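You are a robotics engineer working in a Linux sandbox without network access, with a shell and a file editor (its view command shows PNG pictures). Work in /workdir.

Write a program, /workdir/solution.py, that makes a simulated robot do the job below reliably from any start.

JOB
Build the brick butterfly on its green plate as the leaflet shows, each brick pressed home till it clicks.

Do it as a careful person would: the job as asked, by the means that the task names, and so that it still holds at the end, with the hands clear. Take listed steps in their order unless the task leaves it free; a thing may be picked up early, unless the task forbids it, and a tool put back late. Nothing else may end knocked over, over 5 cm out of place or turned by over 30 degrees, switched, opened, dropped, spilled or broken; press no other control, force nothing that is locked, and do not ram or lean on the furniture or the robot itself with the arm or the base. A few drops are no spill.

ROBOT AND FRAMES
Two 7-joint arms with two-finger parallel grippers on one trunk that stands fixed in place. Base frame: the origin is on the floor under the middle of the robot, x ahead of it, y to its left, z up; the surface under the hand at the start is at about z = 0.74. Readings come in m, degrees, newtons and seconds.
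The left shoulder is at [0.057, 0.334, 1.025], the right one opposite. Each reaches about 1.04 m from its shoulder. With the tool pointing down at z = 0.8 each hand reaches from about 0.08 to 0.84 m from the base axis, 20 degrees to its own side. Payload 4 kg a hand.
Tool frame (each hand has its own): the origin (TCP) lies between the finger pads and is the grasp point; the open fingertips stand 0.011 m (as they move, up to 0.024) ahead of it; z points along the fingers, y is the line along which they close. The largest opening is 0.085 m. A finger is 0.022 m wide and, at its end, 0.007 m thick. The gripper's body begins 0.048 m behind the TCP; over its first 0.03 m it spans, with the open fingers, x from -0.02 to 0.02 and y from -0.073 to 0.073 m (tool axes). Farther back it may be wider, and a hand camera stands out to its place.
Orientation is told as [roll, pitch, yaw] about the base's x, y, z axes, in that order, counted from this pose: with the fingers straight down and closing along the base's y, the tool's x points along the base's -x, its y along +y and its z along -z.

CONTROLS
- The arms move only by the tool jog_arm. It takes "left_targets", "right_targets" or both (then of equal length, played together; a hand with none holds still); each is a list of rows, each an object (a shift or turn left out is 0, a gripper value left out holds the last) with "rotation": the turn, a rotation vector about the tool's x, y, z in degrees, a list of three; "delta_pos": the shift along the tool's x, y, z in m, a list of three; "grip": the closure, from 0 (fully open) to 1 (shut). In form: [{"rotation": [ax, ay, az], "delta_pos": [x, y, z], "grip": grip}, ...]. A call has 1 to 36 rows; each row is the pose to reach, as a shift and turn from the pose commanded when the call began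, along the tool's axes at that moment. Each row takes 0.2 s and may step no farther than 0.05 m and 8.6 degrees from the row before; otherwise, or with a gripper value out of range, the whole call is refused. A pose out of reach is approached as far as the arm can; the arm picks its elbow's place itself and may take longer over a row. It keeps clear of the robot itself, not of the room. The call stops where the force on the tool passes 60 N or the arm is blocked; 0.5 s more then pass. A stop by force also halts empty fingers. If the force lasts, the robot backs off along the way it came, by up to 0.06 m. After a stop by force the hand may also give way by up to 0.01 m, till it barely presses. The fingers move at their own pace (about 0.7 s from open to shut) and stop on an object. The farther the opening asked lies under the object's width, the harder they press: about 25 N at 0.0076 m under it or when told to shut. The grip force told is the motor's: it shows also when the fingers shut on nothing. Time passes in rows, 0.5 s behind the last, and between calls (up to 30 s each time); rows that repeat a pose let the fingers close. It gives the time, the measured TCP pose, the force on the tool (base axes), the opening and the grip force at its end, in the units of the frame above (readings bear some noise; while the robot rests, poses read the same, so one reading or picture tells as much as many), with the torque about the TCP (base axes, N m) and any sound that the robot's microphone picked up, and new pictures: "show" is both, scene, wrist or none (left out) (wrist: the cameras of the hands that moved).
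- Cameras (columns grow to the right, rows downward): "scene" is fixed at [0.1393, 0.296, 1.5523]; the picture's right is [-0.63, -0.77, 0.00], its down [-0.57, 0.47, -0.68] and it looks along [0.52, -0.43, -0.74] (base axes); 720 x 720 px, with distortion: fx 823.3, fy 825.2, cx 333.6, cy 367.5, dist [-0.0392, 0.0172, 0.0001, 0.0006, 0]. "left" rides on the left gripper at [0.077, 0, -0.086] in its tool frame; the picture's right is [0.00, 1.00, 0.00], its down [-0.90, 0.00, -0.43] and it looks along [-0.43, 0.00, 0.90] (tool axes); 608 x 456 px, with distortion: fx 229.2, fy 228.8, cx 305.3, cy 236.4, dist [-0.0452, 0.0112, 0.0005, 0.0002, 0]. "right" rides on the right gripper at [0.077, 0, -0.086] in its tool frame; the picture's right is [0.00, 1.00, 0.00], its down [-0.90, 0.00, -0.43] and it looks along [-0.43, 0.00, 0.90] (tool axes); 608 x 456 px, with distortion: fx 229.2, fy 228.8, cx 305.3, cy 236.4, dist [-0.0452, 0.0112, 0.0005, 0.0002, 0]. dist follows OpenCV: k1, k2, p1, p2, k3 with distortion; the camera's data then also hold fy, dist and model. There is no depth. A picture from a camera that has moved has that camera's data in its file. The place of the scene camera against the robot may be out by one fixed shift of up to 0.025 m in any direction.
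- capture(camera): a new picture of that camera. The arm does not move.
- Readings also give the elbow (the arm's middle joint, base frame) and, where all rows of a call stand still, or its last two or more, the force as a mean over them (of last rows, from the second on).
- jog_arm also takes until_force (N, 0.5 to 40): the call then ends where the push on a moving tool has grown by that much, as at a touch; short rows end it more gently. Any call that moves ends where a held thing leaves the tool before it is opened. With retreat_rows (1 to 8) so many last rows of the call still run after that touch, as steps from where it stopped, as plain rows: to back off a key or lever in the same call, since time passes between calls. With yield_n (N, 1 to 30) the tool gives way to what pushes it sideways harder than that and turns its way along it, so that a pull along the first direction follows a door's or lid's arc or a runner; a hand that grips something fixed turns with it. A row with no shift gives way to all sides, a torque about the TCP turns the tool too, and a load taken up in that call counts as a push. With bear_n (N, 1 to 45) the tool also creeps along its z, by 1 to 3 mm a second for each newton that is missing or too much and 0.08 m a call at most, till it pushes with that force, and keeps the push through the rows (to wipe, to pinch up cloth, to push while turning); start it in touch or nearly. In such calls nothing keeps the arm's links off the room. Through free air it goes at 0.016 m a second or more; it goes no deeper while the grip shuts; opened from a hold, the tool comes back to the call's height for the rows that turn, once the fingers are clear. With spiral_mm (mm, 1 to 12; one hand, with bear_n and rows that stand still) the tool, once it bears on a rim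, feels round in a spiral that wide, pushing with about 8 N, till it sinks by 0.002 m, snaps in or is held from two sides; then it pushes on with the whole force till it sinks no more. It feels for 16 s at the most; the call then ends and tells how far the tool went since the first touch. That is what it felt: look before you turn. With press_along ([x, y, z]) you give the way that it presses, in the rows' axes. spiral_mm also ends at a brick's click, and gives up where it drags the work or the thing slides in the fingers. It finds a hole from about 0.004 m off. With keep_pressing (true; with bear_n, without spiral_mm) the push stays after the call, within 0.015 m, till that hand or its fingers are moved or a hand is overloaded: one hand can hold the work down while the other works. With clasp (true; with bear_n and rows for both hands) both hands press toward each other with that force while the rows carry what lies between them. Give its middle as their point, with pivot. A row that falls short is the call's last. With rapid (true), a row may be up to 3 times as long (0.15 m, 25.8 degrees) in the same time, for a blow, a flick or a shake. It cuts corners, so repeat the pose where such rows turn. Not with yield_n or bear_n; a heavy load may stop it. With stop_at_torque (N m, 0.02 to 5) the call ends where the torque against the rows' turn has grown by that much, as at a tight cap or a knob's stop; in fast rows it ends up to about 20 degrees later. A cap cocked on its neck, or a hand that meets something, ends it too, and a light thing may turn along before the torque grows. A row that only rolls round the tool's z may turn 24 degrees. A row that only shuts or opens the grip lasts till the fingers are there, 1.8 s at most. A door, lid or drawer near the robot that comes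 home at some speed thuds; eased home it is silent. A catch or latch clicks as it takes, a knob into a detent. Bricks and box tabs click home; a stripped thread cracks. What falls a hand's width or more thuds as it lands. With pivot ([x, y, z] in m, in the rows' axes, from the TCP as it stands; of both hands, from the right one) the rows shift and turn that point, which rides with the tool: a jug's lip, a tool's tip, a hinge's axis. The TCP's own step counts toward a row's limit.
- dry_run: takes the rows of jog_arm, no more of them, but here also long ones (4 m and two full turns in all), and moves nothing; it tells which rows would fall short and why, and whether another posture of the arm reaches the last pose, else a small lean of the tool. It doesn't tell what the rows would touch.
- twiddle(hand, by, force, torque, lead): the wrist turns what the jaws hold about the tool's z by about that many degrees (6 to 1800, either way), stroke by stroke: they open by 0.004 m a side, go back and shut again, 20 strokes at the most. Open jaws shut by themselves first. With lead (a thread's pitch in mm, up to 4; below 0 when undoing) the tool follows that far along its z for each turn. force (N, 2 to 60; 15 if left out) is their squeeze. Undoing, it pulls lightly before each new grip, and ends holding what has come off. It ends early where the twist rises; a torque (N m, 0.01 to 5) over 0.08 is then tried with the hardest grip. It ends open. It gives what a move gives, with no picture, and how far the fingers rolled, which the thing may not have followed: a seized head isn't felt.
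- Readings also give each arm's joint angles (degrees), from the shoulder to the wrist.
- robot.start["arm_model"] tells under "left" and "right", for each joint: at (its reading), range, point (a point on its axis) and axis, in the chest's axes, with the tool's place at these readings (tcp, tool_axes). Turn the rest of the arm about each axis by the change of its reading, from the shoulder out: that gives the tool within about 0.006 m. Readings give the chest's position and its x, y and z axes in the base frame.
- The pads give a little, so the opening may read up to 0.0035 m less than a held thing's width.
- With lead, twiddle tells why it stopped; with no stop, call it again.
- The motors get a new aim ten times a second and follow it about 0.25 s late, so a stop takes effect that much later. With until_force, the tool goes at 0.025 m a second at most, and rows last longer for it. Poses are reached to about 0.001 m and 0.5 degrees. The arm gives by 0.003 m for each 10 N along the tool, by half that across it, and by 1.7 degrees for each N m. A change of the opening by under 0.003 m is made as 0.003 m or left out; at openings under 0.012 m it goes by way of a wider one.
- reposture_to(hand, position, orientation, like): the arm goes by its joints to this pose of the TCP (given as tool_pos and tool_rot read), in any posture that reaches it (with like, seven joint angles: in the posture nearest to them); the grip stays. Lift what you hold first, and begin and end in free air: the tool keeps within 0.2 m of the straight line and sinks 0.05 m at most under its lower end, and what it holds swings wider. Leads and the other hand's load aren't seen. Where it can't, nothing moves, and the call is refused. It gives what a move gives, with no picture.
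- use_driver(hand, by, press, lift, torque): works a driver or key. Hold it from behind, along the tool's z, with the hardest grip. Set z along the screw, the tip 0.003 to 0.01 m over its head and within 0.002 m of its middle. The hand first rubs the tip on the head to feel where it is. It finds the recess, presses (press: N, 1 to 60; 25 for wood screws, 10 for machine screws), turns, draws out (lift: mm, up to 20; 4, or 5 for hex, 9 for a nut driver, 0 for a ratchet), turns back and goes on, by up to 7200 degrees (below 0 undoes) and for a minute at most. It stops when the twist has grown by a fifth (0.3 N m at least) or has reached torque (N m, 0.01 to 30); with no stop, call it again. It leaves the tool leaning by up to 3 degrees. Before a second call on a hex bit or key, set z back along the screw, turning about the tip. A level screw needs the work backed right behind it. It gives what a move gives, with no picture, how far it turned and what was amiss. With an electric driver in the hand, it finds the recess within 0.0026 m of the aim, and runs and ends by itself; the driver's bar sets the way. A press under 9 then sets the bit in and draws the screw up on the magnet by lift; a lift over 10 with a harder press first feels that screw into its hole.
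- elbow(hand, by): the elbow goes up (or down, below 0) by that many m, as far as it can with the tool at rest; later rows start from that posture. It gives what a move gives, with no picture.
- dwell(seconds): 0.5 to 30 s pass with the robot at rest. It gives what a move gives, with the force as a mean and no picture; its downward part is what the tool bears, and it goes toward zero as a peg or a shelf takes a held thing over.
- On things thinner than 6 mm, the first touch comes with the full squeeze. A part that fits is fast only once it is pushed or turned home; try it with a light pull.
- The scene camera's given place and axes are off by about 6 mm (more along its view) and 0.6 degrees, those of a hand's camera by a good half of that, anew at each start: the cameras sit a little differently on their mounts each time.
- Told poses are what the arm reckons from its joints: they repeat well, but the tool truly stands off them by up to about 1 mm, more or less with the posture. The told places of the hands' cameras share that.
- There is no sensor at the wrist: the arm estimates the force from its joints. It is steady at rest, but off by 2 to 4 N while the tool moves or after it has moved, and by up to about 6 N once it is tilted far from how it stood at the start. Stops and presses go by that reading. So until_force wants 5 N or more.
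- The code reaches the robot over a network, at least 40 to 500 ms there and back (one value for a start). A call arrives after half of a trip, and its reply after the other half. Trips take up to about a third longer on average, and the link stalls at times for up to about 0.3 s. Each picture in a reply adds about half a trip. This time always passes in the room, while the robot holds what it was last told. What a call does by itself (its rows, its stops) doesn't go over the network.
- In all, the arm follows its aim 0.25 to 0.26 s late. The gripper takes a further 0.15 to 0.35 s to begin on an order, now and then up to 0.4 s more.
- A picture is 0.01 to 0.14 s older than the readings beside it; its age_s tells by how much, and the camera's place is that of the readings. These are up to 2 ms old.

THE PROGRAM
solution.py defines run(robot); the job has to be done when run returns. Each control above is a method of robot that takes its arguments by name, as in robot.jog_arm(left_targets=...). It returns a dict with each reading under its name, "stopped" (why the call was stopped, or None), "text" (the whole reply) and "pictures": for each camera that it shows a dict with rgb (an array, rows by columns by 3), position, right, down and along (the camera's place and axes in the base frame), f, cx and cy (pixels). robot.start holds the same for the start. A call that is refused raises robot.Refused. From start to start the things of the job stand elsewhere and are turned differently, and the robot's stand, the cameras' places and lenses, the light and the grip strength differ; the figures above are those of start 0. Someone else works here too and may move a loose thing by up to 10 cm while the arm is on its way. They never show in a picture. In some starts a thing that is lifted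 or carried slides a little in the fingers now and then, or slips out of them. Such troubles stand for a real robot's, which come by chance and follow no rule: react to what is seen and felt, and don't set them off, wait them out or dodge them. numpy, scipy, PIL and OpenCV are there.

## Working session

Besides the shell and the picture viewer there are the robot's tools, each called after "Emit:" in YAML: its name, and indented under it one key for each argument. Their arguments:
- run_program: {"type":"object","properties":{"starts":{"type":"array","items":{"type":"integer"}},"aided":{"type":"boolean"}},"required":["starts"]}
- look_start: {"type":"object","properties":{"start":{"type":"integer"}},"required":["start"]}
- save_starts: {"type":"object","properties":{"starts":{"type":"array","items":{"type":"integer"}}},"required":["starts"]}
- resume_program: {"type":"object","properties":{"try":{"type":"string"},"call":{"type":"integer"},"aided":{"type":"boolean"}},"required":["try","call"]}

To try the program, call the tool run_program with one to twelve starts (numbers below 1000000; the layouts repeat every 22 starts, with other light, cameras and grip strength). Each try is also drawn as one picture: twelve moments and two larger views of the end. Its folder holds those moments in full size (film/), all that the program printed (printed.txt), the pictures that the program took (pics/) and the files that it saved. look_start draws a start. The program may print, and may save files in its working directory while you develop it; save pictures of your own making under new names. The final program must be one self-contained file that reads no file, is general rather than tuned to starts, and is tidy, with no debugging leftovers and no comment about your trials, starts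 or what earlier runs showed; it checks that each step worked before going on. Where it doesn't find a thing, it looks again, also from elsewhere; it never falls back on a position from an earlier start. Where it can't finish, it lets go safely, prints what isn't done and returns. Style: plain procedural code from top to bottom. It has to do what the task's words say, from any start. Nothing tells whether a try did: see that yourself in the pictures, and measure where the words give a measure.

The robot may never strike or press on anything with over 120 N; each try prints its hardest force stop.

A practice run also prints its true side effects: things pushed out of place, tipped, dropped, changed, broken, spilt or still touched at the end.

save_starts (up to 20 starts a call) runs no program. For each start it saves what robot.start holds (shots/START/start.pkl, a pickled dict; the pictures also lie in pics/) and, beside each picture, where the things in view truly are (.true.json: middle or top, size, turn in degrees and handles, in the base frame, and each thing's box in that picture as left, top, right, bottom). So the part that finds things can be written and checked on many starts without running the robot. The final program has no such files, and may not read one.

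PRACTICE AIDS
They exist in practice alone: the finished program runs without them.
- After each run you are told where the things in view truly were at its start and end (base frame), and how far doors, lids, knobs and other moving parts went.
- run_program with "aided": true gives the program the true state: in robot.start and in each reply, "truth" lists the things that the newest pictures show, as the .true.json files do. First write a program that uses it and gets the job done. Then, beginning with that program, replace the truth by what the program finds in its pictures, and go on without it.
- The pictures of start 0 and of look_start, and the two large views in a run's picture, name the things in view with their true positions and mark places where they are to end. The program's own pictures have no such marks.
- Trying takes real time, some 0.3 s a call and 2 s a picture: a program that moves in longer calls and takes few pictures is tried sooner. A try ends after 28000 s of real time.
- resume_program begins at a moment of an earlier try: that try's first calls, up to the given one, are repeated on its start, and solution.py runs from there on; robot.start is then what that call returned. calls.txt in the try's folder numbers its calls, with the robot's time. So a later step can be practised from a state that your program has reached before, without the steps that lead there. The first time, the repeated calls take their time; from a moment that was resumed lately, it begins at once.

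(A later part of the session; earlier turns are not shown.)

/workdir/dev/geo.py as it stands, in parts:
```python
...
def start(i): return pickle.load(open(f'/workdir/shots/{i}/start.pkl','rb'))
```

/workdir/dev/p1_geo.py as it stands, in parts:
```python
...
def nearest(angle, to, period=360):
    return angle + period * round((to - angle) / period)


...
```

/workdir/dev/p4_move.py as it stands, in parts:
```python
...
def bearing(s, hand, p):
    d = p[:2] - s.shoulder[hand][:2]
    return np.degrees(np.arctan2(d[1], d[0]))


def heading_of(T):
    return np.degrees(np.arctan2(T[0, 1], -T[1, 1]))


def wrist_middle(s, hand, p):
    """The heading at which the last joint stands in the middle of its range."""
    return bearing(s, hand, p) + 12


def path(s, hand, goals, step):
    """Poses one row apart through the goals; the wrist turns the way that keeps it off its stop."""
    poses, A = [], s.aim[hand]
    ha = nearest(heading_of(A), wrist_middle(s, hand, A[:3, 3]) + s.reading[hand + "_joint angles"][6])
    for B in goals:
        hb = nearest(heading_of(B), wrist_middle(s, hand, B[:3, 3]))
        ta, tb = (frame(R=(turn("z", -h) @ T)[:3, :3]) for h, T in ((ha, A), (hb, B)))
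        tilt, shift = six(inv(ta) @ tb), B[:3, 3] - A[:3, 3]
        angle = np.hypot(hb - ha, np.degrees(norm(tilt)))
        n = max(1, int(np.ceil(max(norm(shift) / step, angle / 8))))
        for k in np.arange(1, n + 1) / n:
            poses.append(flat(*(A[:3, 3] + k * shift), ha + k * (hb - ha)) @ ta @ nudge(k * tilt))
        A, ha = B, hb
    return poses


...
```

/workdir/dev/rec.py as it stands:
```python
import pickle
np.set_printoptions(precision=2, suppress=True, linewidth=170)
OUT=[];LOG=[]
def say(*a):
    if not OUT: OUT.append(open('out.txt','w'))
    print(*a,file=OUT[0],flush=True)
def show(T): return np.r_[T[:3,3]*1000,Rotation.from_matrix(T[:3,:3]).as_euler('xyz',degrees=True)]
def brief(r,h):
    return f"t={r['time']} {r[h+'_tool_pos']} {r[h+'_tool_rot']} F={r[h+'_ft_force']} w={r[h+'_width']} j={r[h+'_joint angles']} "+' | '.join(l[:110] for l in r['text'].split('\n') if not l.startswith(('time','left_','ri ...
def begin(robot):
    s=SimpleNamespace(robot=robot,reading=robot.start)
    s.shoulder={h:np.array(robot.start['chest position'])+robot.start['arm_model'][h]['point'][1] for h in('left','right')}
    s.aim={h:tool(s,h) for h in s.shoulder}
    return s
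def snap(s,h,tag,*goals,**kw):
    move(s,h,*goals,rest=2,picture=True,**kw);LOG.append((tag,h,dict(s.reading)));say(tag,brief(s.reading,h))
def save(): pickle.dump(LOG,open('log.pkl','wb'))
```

Emit:
run_program:
  starts: [0,8,12,20,10,14]

```text
start 0: the program ran to its end; ended at 36 s after 12 calls; force stops 0; side effects: none; picture: runs/010_start0/film.png
truly, at the start (base frame, m): green base plate middle [0.784, -0.202, 0.745], turned -165.0 degrees; black two-by-three brick middle [0.591, -0.06, 0.752], turned 28.0 degrees; black two-by-three brick middle [0.686, -0.644, 0.752], turned 127.0 degrees; purple two-by-three brick middle [0.667, 0.04, 0.752], turned -27.0 degrees; purple two-by-three brick middle [0.802, 0.19, 0.752], turned -77.0 degrees; orange two-by-two brick middle [0.636, -0.415, 0.752], turned 95.0 degrees; orange two-by-two brick middle [0.702, -0.405, 0.752], turned -82.0 degrees; purple two-by-three brick middle [0.654, -0.494, 0.752], turned -5.0 degrees; purple two-by-three brick middle [0.53, 0.137, 0.752], turned 74.0 degrees; orange two-by-two sloped brick middle [0.551, -0.475, 0.752], turned 41.0 degrees; orange two-by-two sloped brick middle [0.781, -0.044, 0.752], turned -37.0 degrees; pink two-by-two brick middle [0.749, -0.346, 0.752], turned 111.0 degrees; pink two-by-two brick middle [0.744, 0.108, 0.752], turned 88.0 degrees; black two-by-two sloped brick middle [0.567, -0.558, 0.752], turned -23.0 degrees; yellow two-by-two brick middle [0.569, -0.34, 0.752], turned 174.0 degrees; black two-by-two brick middle [0.543, -0.256, 0.752], turned -104.0 degrees
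truly, at the end (base frame, m): green base plate middle [0.784, -0.202, 0.745], turned -165.0 degrees; black two-by-three brick middle [0.591, -0.06, 0.752], turned 28.0 degrees; black two-by-three brick middle [0.686, -0.644, 0.752], turned 127.0 degrees; purple two-by-three brick middle [0.667, 0.04, 0.752], turned -27.0 degrees; orange two-by-two brick middle [0.636, -0.415, 0.752], turned 95.0 degrees; orange two-by-two brick middle [0.702, -0.405, 0.752], turned -82.0 degrees; purple two-by-three brick middle [0.654, -0.494, 0.752], turned -5.0 degrees; purple two-by-three brick middle [0.53, 0.137, 0.752], turned 74.0 degrees; orange two-by-two sloped brick middle [0.551, -0.475, 0.752], turned 41.0 degrees; orange two-by-two sloped brick middle [0.781, -0.044, 0.752], turned -37.0 degrees; pink two-by-two brick middle [0.749, -0.346, 0.752], turned 111.0 degrees; pink two-by-two brick middle [0.744, 0.108, 0.752], turned 88.0 degrees; black two-by-two sloped brick middle [0.567, -0.558, 0.752], turned -23.0 degrees; yellow two-by-two brick middle [0.569, -0.34, 0.752], turned 174.0 degrees; black two-by-two brick middle [0.543, -0.256, 0.752], turned -104.0 degrees; white round brick middle [0.557, -0.116, 0.752], turned 93.0 degrees

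start 8: the program ran to its end; ended at 33 s after 12 calls; force stops 0; side effects: none; picture: runs/010_start8/film.png
truly, at the start (base frame, m): green base plate middle [0.743, -0.171, 0.745], turned 8.0 degrees; black two-by-three brick middle [0.641, 0.07, 0.752], turned -1.0 degrees; black two-by-three brick middle [0.73, -0.413, 0.752], turned -17.0 degrees; purple two-by-three brick middle [0.578, -0.079, 0.752], turned -56.0 degrees; purple two-by-three brick middle [0.746, 0.166, 0.752], turned -92.0 degrees; orange two-by-two brick middle [0.571, -0.313, 0.752], turned 2.0 degrees; orange two-by-two brick middle [0.669, -0.474, 0.752], turned 143.0 degrees; purple two-by-three brick middle [0.577, -0.383, 0.752], turned -94.0 degrees; purple two-by-three brick middle [0.543, 0.188, 0.752], turned 38.0 degrees; orange two-by-two sloped brick middle [0.687, -0.61, 0.752], turned -70.0 degrees; orange two-by-two sloped brick middle [0.537, 0.063, 0.752], turned -99.0 degrees; pink two-by-two brick middle [0.566, -0.468, 0.752], turned -124.0 degrees; pink two-by-two brick middle [0.739, -0.044, 0.752], turned 2.0 degrees; black two-by-two sloped brick middle [0.591, -0.53, 0.752], turned 30.0 degrees; yellow two-by-two brick middle [0.553, -0.223, 0.752], turned -128.0 degrees; black two-by-two brick middle [0.879, 0.019, 0.752], turned 174.0 degrees
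truly, at the end (base frame, m): green base plate middle [0.743, -0.171, 0.745], turned 8.0 degrees; black two-by-three brick middle [0.641, 0.07, 0.752], turned -1.0 degrees; black two-by-three brick middle [0.73, -0.413, 0.752], turned -17.0 degrees; purple two-by-three brick middle [0.578, -0.079, 0.752], turned -56.0 degrees; purple two-by-three brick middle [0.746, 0.166, 0.752], turned -92.0 degrees; orange two-by-two brick middle [0.571, -0.313, 0.752], turned 2.0 degrees; orange two-by-two brick middle [0.669, -0.474, 0.752], turned 143.0 degrees; purple two-by-three brick middle [0.577, -0.383, 0.752], turned -94.0 degrees; purple two-by-three brick middle [0.543, 0.188, 0.752], turned 38.0 degrees; orange two-by-two sloped brick middle [0.687, -0.61, 0.752], turned -70.0 degrees; orange two-by-two sloped brick middle [0.537, 0.063, 0.752], turned -99.0 degrees; pink two-by-two brick middle [0.566, -0.468, 0.752], turned -124.0 degrees; pink two-by-two brick middle [0.739, -0.044, 0.752], turned 2.0 degrees; black two-by-two sloped brick middle [0.591, -0.53, 0.752], turned 30.0 degrees; yellow two-by-two brick middle [0.553, -0.223, 0.752], turned -128.0 degrees; black two-by-two brick middle [0.879, 0.019, 0.752], turned 174.0 degrees

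start 12: the program ran to its end; ended at 32 s after 12 calls; force stops 0; side effects: none; picture: runs/010_start12/film.png
truly, at the start (base frame, m): green base plate middle [0.702, -0.341, 0.745], turned -168.0 degrees; black two-by-three brick middle [0.784, -0.103, 0.752], turned -110.0 degrees; black two-by-three brick middle [0.811, -0.62, 0.752], turned 53.0 degrees; purple two-by-three brick middle [0.55, -0.062, 0.752], turned -31.0 degrees; purple two-by-three brick middle [0.709, -0.05, 0.752], turned -27.0 degrees; orange two-by-two brick middle [0.893, -0.479, 0.752], turned -132.0 degrees; orange two-by-two brick middle [0.55, -0.321, 0.752], turned -131.0 degrees; purple two-by-three brick middle [0.59, -0.491, 0.752], turned -7.0 degrees; purple two-by-three brick middle [0.549, 0.027, 0.752], turned 80.0 degrees; orange two-by-two sloped brick middle [0.693, -0.48, 0.752], turned 63.0 degrees; orange two-by-two sloped brick middle [0.737, -0.177, 0.752], turned 109.0 degrees; pink two-by-two brick middle [0.702, -0.555, 0.752], turned -107.0 degrees; pink two-by-two brick middle [0.784, 0.067, 0.752], turned 34.0 degrees; black two-by-two sloped brick middle [0.578, -0.682, 0.752], turned -179.0 degrees; yellow two-by-two brick middle [0.536, -0.417, 0.752], turned 99.0 degrees; black two-by-two brick middle [0.687, 0.042, 0.752], turned -122.0 degrees
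truly, at the end (base frame, m): green base plate middle [0.702, -0.341, 0.745], turned -168.0 degrees; black two-by-three brick middle [0.784, -0.103, 0.752], turned -110.0 degrees; black two-by-three brick middle [0.811, -0.62, 0.752], turned 53.0 degrees; purple two-by-three brick middle [0.55, -0.062, 0.752], turned -31.0 degrees; purple two-by-three brick middle [0.709, -0.05, 0.752], turned -27.0 degrees; orange two-by-two brick middle [0.893, -0.479, 0.752], turned -132.0 degrees; orange two-by-two brick middle [0.55, -0.321, 0.752], turned -131.0 degrees; purple two-by-three brick middle [0.59, -0.491, 0.752], turned -7.0 degrees; purple two-by-three brick middle [0.549, 0.027, 0.752], turned 80.0 degrees; orange two-by-two sloped brick middle [0.693, -0.48, 0.752], turned 63.0 degrees; orange two-by-two sloped brick middle [0.737, -0.177, 0.752], turned 109.0 degrees; pink two-by-two brick middle [0.702, -0.555, 0.752], turned -107.0 degrees; pink two-by-two brick middle [0.784, 0.067, 0.752], turned 34.0 degrees; black two-by-two sloped brick middle [0.578, -0.682, 0.752], turned -179.0 degrees; yellow two-by-two brick middle [0.536, -0.417, 0.752], turned 99.0 degrees; black two-by-two brick middle [0.687, 0.042, 0.752], turned -122.0 degrees

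start 20: the program ran to its end; ended at 32 s after 12 calls; force stops 0; side effects: none; picture: runs/010_start20/film.png
truly, at the start (base frame, m): green base plate middle [0.782, -0.27, 0.745], turned -176.0 degrees; black two-by-three brick middle [0.807, -0.082, 0.752], turned -168.0 degrees; black two-by-three brick middle [0.758, -0.482, 0.752], turned -14.0 degrees; purple two-by-three brick middle [0.688, 0.108, 0.752], turned -14.0 degrees; purple two-by-three brick middle [0.742, 0.239, 0.752], turned -8.0 degrees; orange two-by-two brick middle [0.676, -0.77, 0.752], turned 58.0 degrees; orange two-by-two brick middle [0.633, -0.277, 0.752], turned 99.0 degrees; purple two-by-three brick middle [0.764, -0.572, 0.752], turned -54.0 degrees; purple two-by-three brick middle [0.635, -0.175, 0.752], turned -173.0 degrees; orange two-by-two sloped brick middle [0.559, -0.273, 0.752], turned 42.0 degrees; orange two-by-two sloped brick middle [0.7, -0.022, 0.752], turned -87.0 degrees; pink two-by-two brick middle [0.656, -0.535, 0.752], turned 62.0 degrees; pink two-by-two brick middle [0.591, -0.07, 0.752], turned -18.0 degrees; black two-by-two sloped brick middle [0.653, -0.436, 0.752], turned -115.0 degrees; yellow two-by-two brick middle [0.644, -0.685, 0.752], turned -141.0 degrees; black two-by-two brick middle [0.701, -0.079, 0.752], turned 21.0 degrees
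truly, at the end (base frame, m): green base plate middle [0.782, -0.27, 0.745], turned -176.0 degrees; black two-by-three brick middle [0.807, -0.082, 0.752], turned -168.0 degrees; black two-by-three brick middle [0.758, -0.482, 0.752], turned -14.0 degrees; purple two-by-three brick middle [0.688, 0.108, 0.752], turned -14.0 degrees; purple two-by-three brick middle [0.742, 0.239, 0.752], turned -8.0 degrees; orange two-by-two brick middle [0.676, -0.77, 0.752], turned 58.0 degrees; orange two-by-two brick middle [0.633, -0.277, 0.752], turned 99.0 degrees; purple two-by-three brick middle [0.764, -0.572, 0.752], turned -54.0 degrees; purple two-by-three brick middle [0.635, -0.175, 0.752], turned -173.0 degrees; orange two-by-two sloped brick middle [0.559, -0.273, 0.752], turned 42.0 degrees; orange two-by-two sloped brick middle [0.7, -0.022, 0.752], turned -87.0 degrees; pink two-by-two brick middle [0.656, -0.535, 0.752], turned 62.0 degrees; pink two-by-two brick middle [0.591, -0.07, 0.752], turned -18.0 degrees; black two-by-two sloped brick middle [0.653, -0.436, 0.752], turned -115.0 degrees; yellow two-by-two brick middle [0.644, -0.685, 0.752], turned -141.0 degrees; black two-by-two brick middle [0.701, -0.079, 0.752], turned 21.0 degrees

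start 10: the program ran to its end; ended at 33 s after 12 calls; force stops 0; side effects: none; picture: runs/010_start10/film.png
truly, at the start (base frame, m): green base plate middle [0.743, -0.084, 0.745], turned -106.0 degrees; black two-by-three brick middle [0.855, 0.069, 0.752], turned 24.0 degrees; black two-by-three brick middle [0.619, -0.271, 0.752], turned -95.0 degrees; purple two-by-three brick middle [0.556, 0.101, 0.752], turned 71.0 degrees; purple two-by-three brick middle [0.847, 0.208, 0.752], turned -15.0 degrees; orange two-by-two brick middle [0.68, -0.552, 0.752], turned -142.0 degrees; orange two-by-two brick middle [0.877, -0.269, 0.752], turned 0.0 degrees; purple two-by-three brick middle [0.774, -0.425, 0.752], turned 11.0 degrees; purple two-by-three brick middle [0.709, 0.094, 0.752], turned 68.0 degrees; orange two-by-two sloped brick middle [0.605, -0.072, 0.752], turned 175.0 degrees; orange two-by-two sloped brick middle [0.756, 0.302, 0.752], turned -71.0 degrees; pink two-by-two brick middle [0.682, -0.49, 0.752], turned -45.0 degrees; pink two-by-two brick middle [0.575, 0.194, 0.752], turned 80.0 degrees; black two-by-two sloped brick middle [0.522, -0.316, 0.752], turned 169.0 degrees; yellow two-by-two brick middle [0.711, -0.281, 0.752], turned -87.0 degrees; black two-by-two brick middle [0.655, 0.311, 0.752], turned 126.0 degrees
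truly, at the end (base frame, m): green base plate middle [0.743, -0.084, 0.745], turned -106.0 degrees; black two-by-three brick middle [0.855, 0.069, 0.752], turned 24.0 degrees; black two-by-three brick middle [0.619, -0.271, 0.752], turned -95.0 degrees; purple two-by-three brick middle [0.556, 0.101, 0.752], turned 71.0 degrees; purple two-by-three brick middle [0.847, 0.208, 0.752], turned -15.0 degrees; orange two-by-two brick middle [0.68, -0.552, 0.752], turned -142.0 degrees; purple two-by-three brick middle [0.774, -0.425, 0.752], turned 11.0 degrees; purple two-by-three brick middle [0.709, 0.094, 0.752], turned 68.0 degrees; orange two-by-two sloped brick middle [0.605, -0.072, 0.752], turned 175.0 degrees; orange two-by-two sloped brick middle [0.756, 0.302, 0.752], turned -71.0 degrees; pink two-by-two brick middle [0.682, -0.49, 0.752], turned -45.0 degrees; pink two-by-two brick middle [0.575, 0.194, 0.752], turned 80.0 degrees; black two-by-two sloped brick middle [0.522, -0.316, 0.752], turned 169.0 degrees; yellow two-by-two brick middle [0.711, -0.281, 0.752], turned -87.0 degrees; black two-by-two brick middle [0.655, 0.311, 0.752], turned 126.0 degrees; white round brick middle [0.537, -0.174, 0.752], turned -120.0 degrees

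start 14: the program ran to its end; ended at 33 s after 12 calls; force stops 0; side effects: none; picture: runs/010_start14/film.png
truly, at the start (base frame, m): green base plate middle [0.651, -0.212, 0.745], turned 33.0 degrees; black two-by-three brick middle [0.642, 0.257, 0.752], turned -164.0 degrees; black two-by-three brick middle [0.605, -0.444, 0.752], turned 63.0 degrees; purple two-by-three brick middle [0.639, 0.131, 0.752], turned 153.0 degrees; purple two-by-three brick middle [0.568, 0.159, 0.752], turned 107.0 degrees; orange two-by-two brick middle [0.801, -0.514, 0.752], turned -63.0 degrees; orange two-by-two brick middle [0.675, -0.369, 0.752], turned -33.0 degrees; purple two-by-three brick middle [0.652, -0.668, 0.752], turned -95.0 degrees; purple two-by-three brick middle [0.585, -0.053, 0.752], turned -76.0 degrees; orange two-by-two sloped brick middle [0.873, -0.453, 0.752], turned 160.0 degrees; orange two-by-two sloped brick middle [0.838, 0.175, 0.752], turned 66.0 degrees; pink two-by-two brick middle [0.747, -0.36, 0.752], turned 71.0 degrees; pink two-by-two brick middle [0.516, 0.069, 0.752], turned -176.0 degrees; black two-by-two sloped brick middle [0.667, -0.598, 0.752], turned 7.0 degrees; yellow two-by-two brick middle [0.801, -0.057, 0.752], turned 149.0 degrees; black two-by-two brick middle [0.721, 0.196, 0.752], turned 5.0 degrees
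truly, at the end (base frame, m): green base plate middle [0.651, -0.212, 0.745], turned 33.0 degrees; black two-by-three brick middle [0.642, 0.257, 0.752], turned -164.0 degrees; black two-by-three brick middle [0.605, -0.444, 0.752], turned 63.0 degrees; purple two-by-three brick middle [0.639, 0.131, 0.752], turned 153.0 degrees; purple two-by-three brick middle [0.568, 0.159, 0.752], turned 107.0 degrees; orange two-by-two brick middle [0.801, -0.514, 0.752], turned -63.0 degrees; orange two-by-two brick middle [0.675, -0.369, 0.752], turned -33.0 degrees; purple two-by-three brick middle [0.652, -0.668, 0.752], turned -95.0 degrees; purple two-by-three brick middle [0.585, -0.053, 0.752], turned -76.0 degrees; orange two-by-two sloped brick middle [0.873, -0.453, 0.752], turned 160.0 degrees; orange two-by-two sloped brick middle [0.838, 0.175, 0.752], turned 66.0 degrees; pink two-by-two brick middle [0.747, -0.36, 0.752], turned 71.0 degrees; pink two-by-two brick middle [0.516, 0.069, 0.752], turned -176.0 degrees; black two-by-two sloped brick middle [0.667, -0.598, 0.752], turned 7.0 degrees; yellow two-by-two brick middle [0.801, -0.057, 0.752], turned 149.0 degrees; black two-by-two brick middle [0.721, 0.196, 0.752], turned 5.0 degrees
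```

```bash
cd /workdir; ls runs; cut -c1-220 runs/*_start0/out.txt | tail -9; cd dev; python3 -c "
import pickle,glob,cv2,numpy as np
rows=[]
for f in sorted(glob.glob('../runs/01*/log.pkl'))[:4]:
    L=pickle.load(open(f,'rb'));rows.append(np.hstack([cv2.resize(r['pictures'][h]['rgb'][...,::-1],(486,365),interpolation=cv2.INTER_AREA) for t,h,r in L[:4]]))
cv2.imwrite('../v/a.png',np.vstack(rows))"
```

```text
003_start7
004_start3
005_start3
006_start3
007_start3
008_start3
009_start3
010_start0
010_start10
010_start12
010_start14
010_start20
010_start8
survey t=2.8 [0.4936, 0.2862, 0.9996] [0.1, 8.3, -61.3] F=[0.1, -2.7, 1.6] w=0.0852 j=[-27.1, 66.7, -108.7, 84.9, 66.4, 117.4, 175.4] left hand out of reach, approached as far as the arm can: row 9 (row 9: joint 6, 7 at 
survey t=9.8 [0.5498, -0.0203, 0.9604] [-0.3, 25.0, -179.9] F=[-0.4, 0.9, -1.5] w=0.0852 j=[57.0, 29.3, 25.2, 91.8, 3.7, 40.8, -39.1] 
survey t=12.7 [0.5505, -0.3001, 0.9606] [-0.1, 25.1, -179.9] F=[-0.7, 2.0, 1.1] w=0.0852 j=[17.6, 15.2, 16.4, 112.5, -6.9, 28.0, 2.7] 
survey t=15.8 [0.5505, -0.5801, 0.9602] [-0.1, 25.1, -180.0] F=[0.1, 1.5, -1.9] w=0.0852 j=[-28.5, 24.2, 9.3, 98.4, -29.0, 40.7, 55.7] 
close t=18.2 [0.6209, -0.5498, 0.8296] [0.0, -0.2, 179.9] F=[-1.0, 0.2, -1.1] w=0.0852 j=[-13.0, 51.5, 17.7, 68.1, -15.4, 62.8, 31.3] 
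close t=22.2 [0.5804, -0.2992, 0.8302] [0.1, 0.0, -90.1] F=[-0.5, 0.5, -0.9] w=0.0852 j=[0.2, 41.7, -5.0, 88.0, 4.3, 50.4, 83.3] 
close t=29.4 [0.5801, -0.0496, 0.8304] [0.0, 0.0, 90.0] F=[-0.3, 1.3, -1.5] w=0.0852 j=[48.2, 54.2, 41.8, 72.0, -36.0, 66.8, -94.6] 
close t=34.4 [0.4935, 0.285, 0.9983] [0.4, 8.4, -61.8] F=[1.7, 0.5, 1.2] w=0.0852 j=[-26.9, 66.6, -108.4, 85.3, 66.6, 117.2, 175.6] left hand out of reach, approached as far as the arm can: row 1 (row 1: joint 6, 7 at it
close t=35.8 [0.4927, 0.2842, 0.9972] [0.4, 8.4, -61.8] F=[1.2, 1.1, 0.7] w=0.0852 j=[-26.9, 66.6, -108.4, 85.5, 66.5, 117.0, 175.4] left hand out of reach, approached as far as the arm can: row 1 (row 1: joint 6, 7 at iTraceback (most recent call last):
  File "<string>", line 5, in <module>
    L=pickle.load(open(f,'rb'));rows.append(np.hstack([cv2.resize(r['pictures'][h]['rgb'][...,::-1],(486,365),interpolation=cv2.INTER_AREA) for t,h,r in L[:4]]))
                                                                  ~~~~~~~~~~~~~^^^
KeyError: 'left'
```

View /workdir/v/a.png

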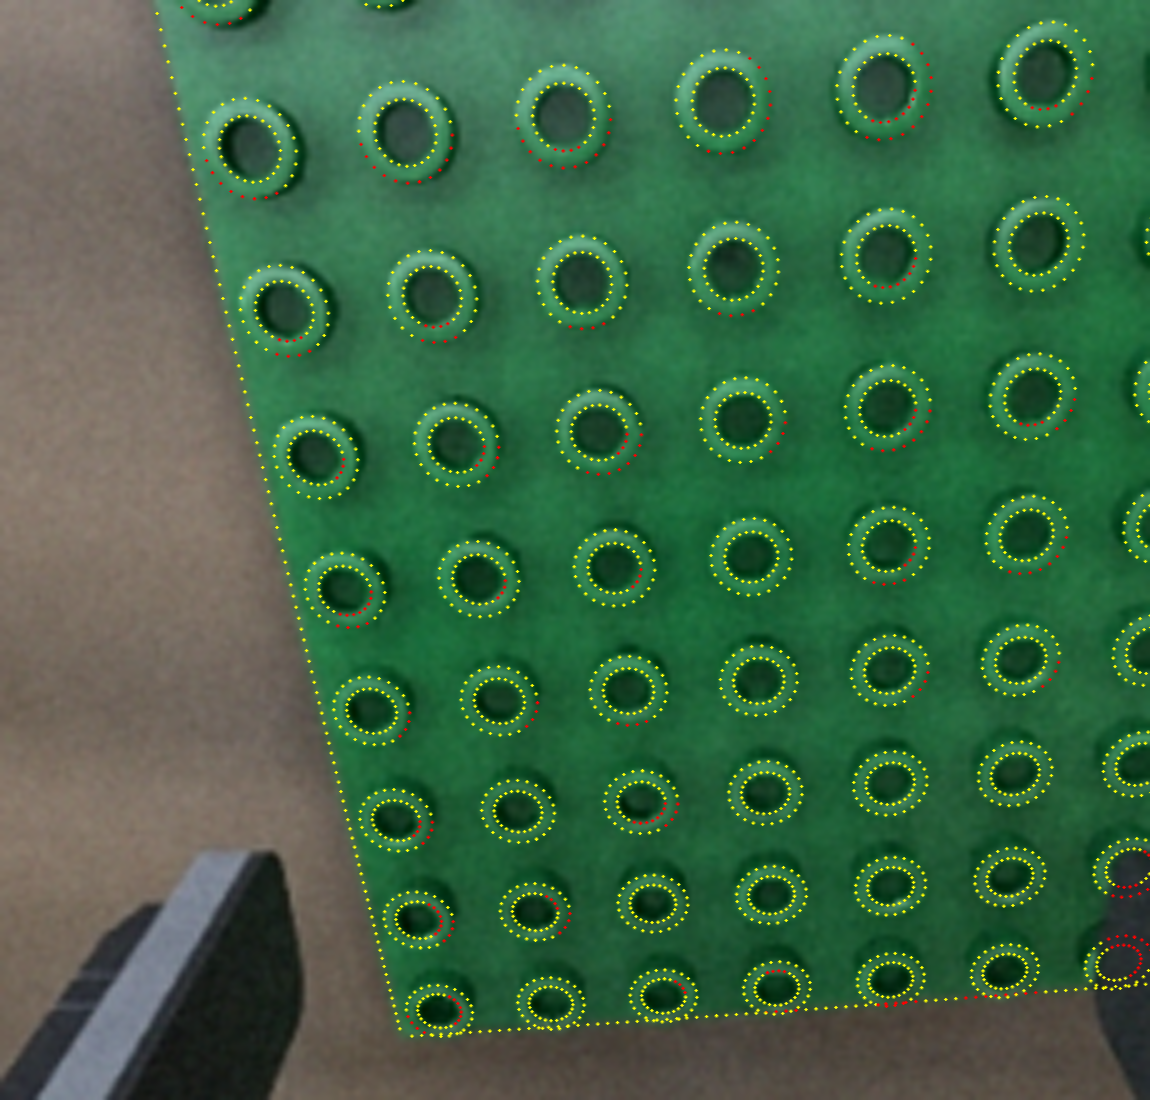

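```bash
cd /workdir/dev
python3 - <<'E'
s=open('p4_move.py').read()
a=s.index('def wrist_middle');b=s.index('def path')
s=s[:a]+s[b:]
s=s.replace('''nearest(heading_of(A), wrist_middle(s, hand, A[:3, 3]) + s.reading[hand + "_joint angles"][6])''','''nearest(heading_of(A), bearing(s, hand, A[:3, 3]) + s.wrist_sign[hand] * s.reading[hand + "_joint angles"][6])''').replace('wrist_middle','bearing')
open('p4_move.py','w').write(s)
s=open('rec.py').read()
s=s.replace("    s.aim=","    s.wrist_sign={h:np.sign(robot.start['arm_model'][h]['axis'][6][2]) for h in s.shoulder}\n    s.aim=")
open('rec.py','w').write(s)
E
python3 -c "
import pickle,glob,cv2,numpy as np
rows=[]
for f in sorted(glob.glob('../runs/010*/log.pkl'))[:4]:
    print(f);L=pickle.load(open(f,'rb'));rows.append(np.hstack([r['pictures'][h]['rgb'][...,::-1] for t,h,r in L[1:4]]))
cv2.imwrite('../v/a.png',np.vstack(rows))"
```

```text
../runs/010_start0/log.pkl
../runs/010_start10/log.pkl
../runs/010_start12/log.pkl
../runs/010_start14/log.pkl
```

View /workdir/v/a.png

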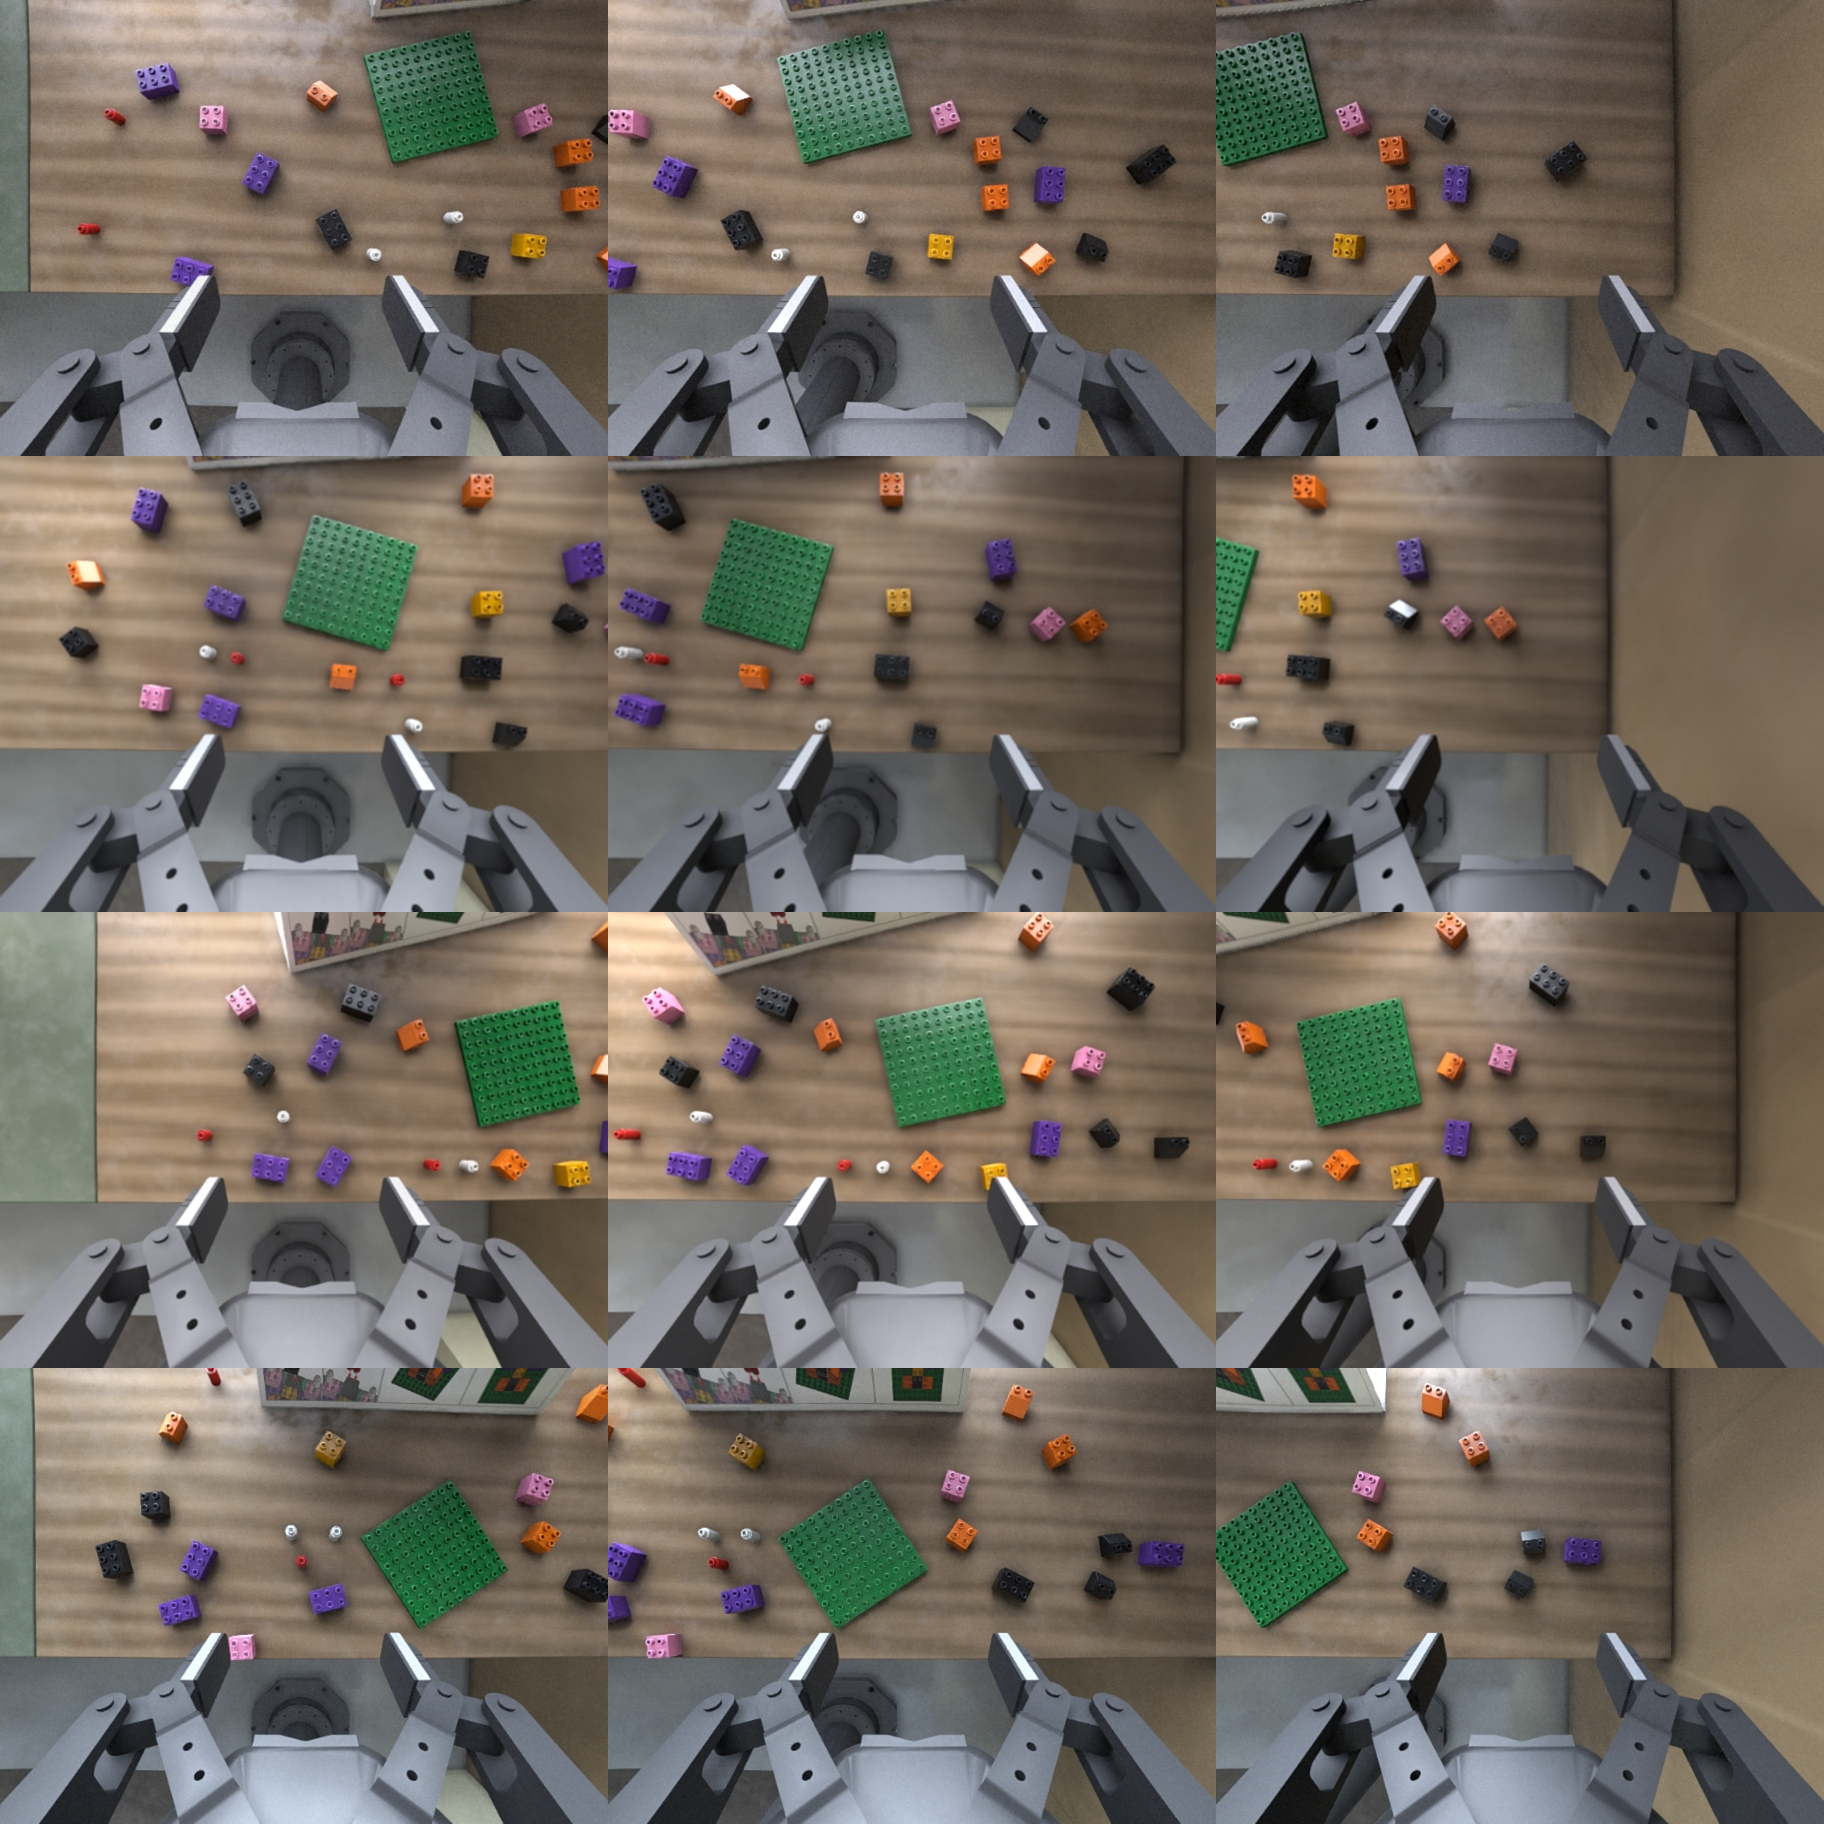

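```bash
cd /workdir && ls -la . dev runs shots v | head -150
```

```text
.:
total 44
drwxr-xr-x  8 agent agent 4096 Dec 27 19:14 .
drwxr-xr-x 22 root  root  4096 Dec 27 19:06 ..
drwxr-xr-x  2 agent agent 4096 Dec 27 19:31 dev
drwxr-xr-x  2 agent agent 4096 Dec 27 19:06 pics
drwxr-xr-x 15 agent agent 4096 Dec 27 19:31 runs
drwxr-xr-x 26 agent agent 4096 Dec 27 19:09 shots
-rw-r--r--  1 agent agent 5092 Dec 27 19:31 solution.py
drwxr-xr-x  3 agent agent 4096 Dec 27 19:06 start0
drwxr-xr-x  2 agent agent 4096 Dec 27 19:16 v

dev:
total 60
drwxr-xr-x 2 agent agent 4096 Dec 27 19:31 .
drwxr-xr-x 8 agent agent 4096 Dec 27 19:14 ..
-rw-r--r-- 1 agent agent 4155 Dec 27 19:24 ex.py
-rw-r--r-- 1 agent agent  736 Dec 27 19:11 geo.py
-rw-r--r-- 1 agent agent  204 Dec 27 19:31 head.py
-rw-r--r-- 1 agent agent  974 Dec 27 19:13 leaf.py
-rw-r--r-- 1 agent agent 1365 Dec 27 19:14 mv.py
-rw-r--r-- 1 agent agent  954 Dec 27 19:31 p1_geo.py
-rw-r--r-- 1 agent agent 2249 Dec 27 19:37 p4_move.py
-rw-r--r-- 1 agent agent 1115 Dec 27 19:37 rec.py
-rw-r--r-- 1 agent agent 1972 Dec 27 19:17 t1.py
-rw-r--r-- 1 agent agent 1874 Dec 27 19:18 t2.py
-rw-r--r-- 1 agent agent 5242 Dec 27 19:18 vis0.py

runs:
total 60
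drwxr-xr-x 15 agent agent 4096 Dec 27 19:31 .
drwxr-xr-x  8 agent agent 4096 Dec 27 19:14 ..
drwxr-xr-x  3 agent agent 4096 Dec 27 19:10 003_start7
drwxr-xr-x  4 agent agent 4096 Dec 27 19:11 004_start3
drwxr-xr-x  4 agent agent 4096 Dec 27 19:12 005_start3
drwxr-xr-x  4 agent agent 4096 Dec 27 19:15 006_start3
drwxr-xr-x  4 agent agent 4096 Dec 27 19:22 007_start3
drwxr-xr-x  4 agent agent 4096 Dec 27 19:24 008_start3
drwxr-xr-x  4 agent agent 4096 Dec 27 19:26 009_start3
drwxr-xr-x  4 agent agent 4096 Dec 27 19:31 010_start0
drwxr-xr-x  4 agent agent 4096 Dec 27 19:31 010_start10
drwxr-xr-x  4 agent agent 4096 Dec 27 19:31 010_start12
drwxr-xr-x  4 agent agent 4096 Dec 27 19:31 010_start14
drwxr-xr-x  4 agent agent 4096 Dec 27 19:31 010_start20
drwxr-xr-x  4 agent agent 4096 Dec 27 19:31 010_start8

shots:
total 104
drwxr-xr-x 26 agent agent 4096 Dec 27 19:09 .
drwxr-xr-x  8 agent agent 4096 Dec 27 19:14 ..
drwxr-xr-x  3 agent agent 4096 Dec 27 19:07 0
drwxr-xr-x  3 agent agent 4096 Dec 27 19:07 1
drwxr-xr-x  3 agent agent 4096 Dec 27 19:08 10
drwxr-xr-x  3 agent agent 4096 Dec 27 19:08 11
drwxr-xr-x  3 agent agent 4096 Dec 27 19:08 12
drwxr-xr-x  3 agent agent 4096 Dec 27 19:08 13
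drwxr-xr-x  3 agent agent 4096 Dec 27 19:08 14
drwxr-xr-x  3 agent agent 4096 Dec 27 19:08 15
drwxr-xr-x  3 agent agent 4096 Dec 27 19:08 16
drwxr-xr-x  3 agent agent 4096 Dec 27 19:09 17
drwxr-xr-x  3 agent agent 4096 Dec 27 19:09 18
drwxr-xr-x  3 agent agent 4096 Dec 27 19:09 19
drwxr-xr-x  3 agent agent 4096 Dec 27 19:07 2
drwxr-xr-x  3 agent agent 4096 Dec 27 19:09 20
drwxr-xr-x  3 agent agent 4096 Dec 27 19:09 21
drwxr-xr-x  3 agent agent 4096 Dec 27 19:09 22
drwxr-xr-x  3 agent agent 4096 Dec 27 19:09 23
drwxr-xr-x  3 agent agent 4096 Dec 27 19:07 3
drwxr-xr-x  3 agent agent 4096 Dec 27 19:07 4
drwxr-xr-x  3 agent agent 4096 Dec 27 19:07 5
drwxr-xr-x  3 agent agent 4096 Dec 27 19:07 6
drwxr-xr-x  3 agent agent 4096 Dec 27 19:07 7
drwxr-xr-x  3 agent agent 4096 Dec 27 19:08 8
drwxr-xr-x  3 agent agent 4096 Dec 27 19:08 9

v:
total 34968
drwxr-xr-x 2 agent agent    4096 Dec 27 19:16 .
drwxr-xr-x 8 agent agent    4096 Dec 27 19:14 ..
-rw-r--r-- 1 agent agent 3149661 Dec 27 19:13 L0.png
-rw-r--r-- 1 agent agent 3164432 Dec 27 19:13 L1.png
-rw-r--r-- 1 agent agent 1534215 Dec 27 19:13 L2.png
-rw-r--r-- 1 agent agent 4577323 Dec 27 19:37 a.png
-rw-r--r-- 1 agent agent 1494116 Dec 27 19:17 b.png
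-rw-r--r-- 1 agent agent  982849 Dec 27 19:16 c.png
-rw-r--r-- 1 agent agent 1900335 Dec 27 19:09 leaf0.png
-rw-r--r-- 1 agent agent 3497787 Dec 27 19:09 m0.png
-rw-r--r-- 1 agent agent 3610141 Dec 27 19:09 m1.png
-rw-r--r-- 1 agent agent 3670362 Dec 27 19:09 m2.png
-rw-r--r-- 1 agent agent 3519863 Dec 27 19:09 m3.png
-rw-r--r-- 1 agent agent 4681393 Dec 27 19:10 r0.png
```

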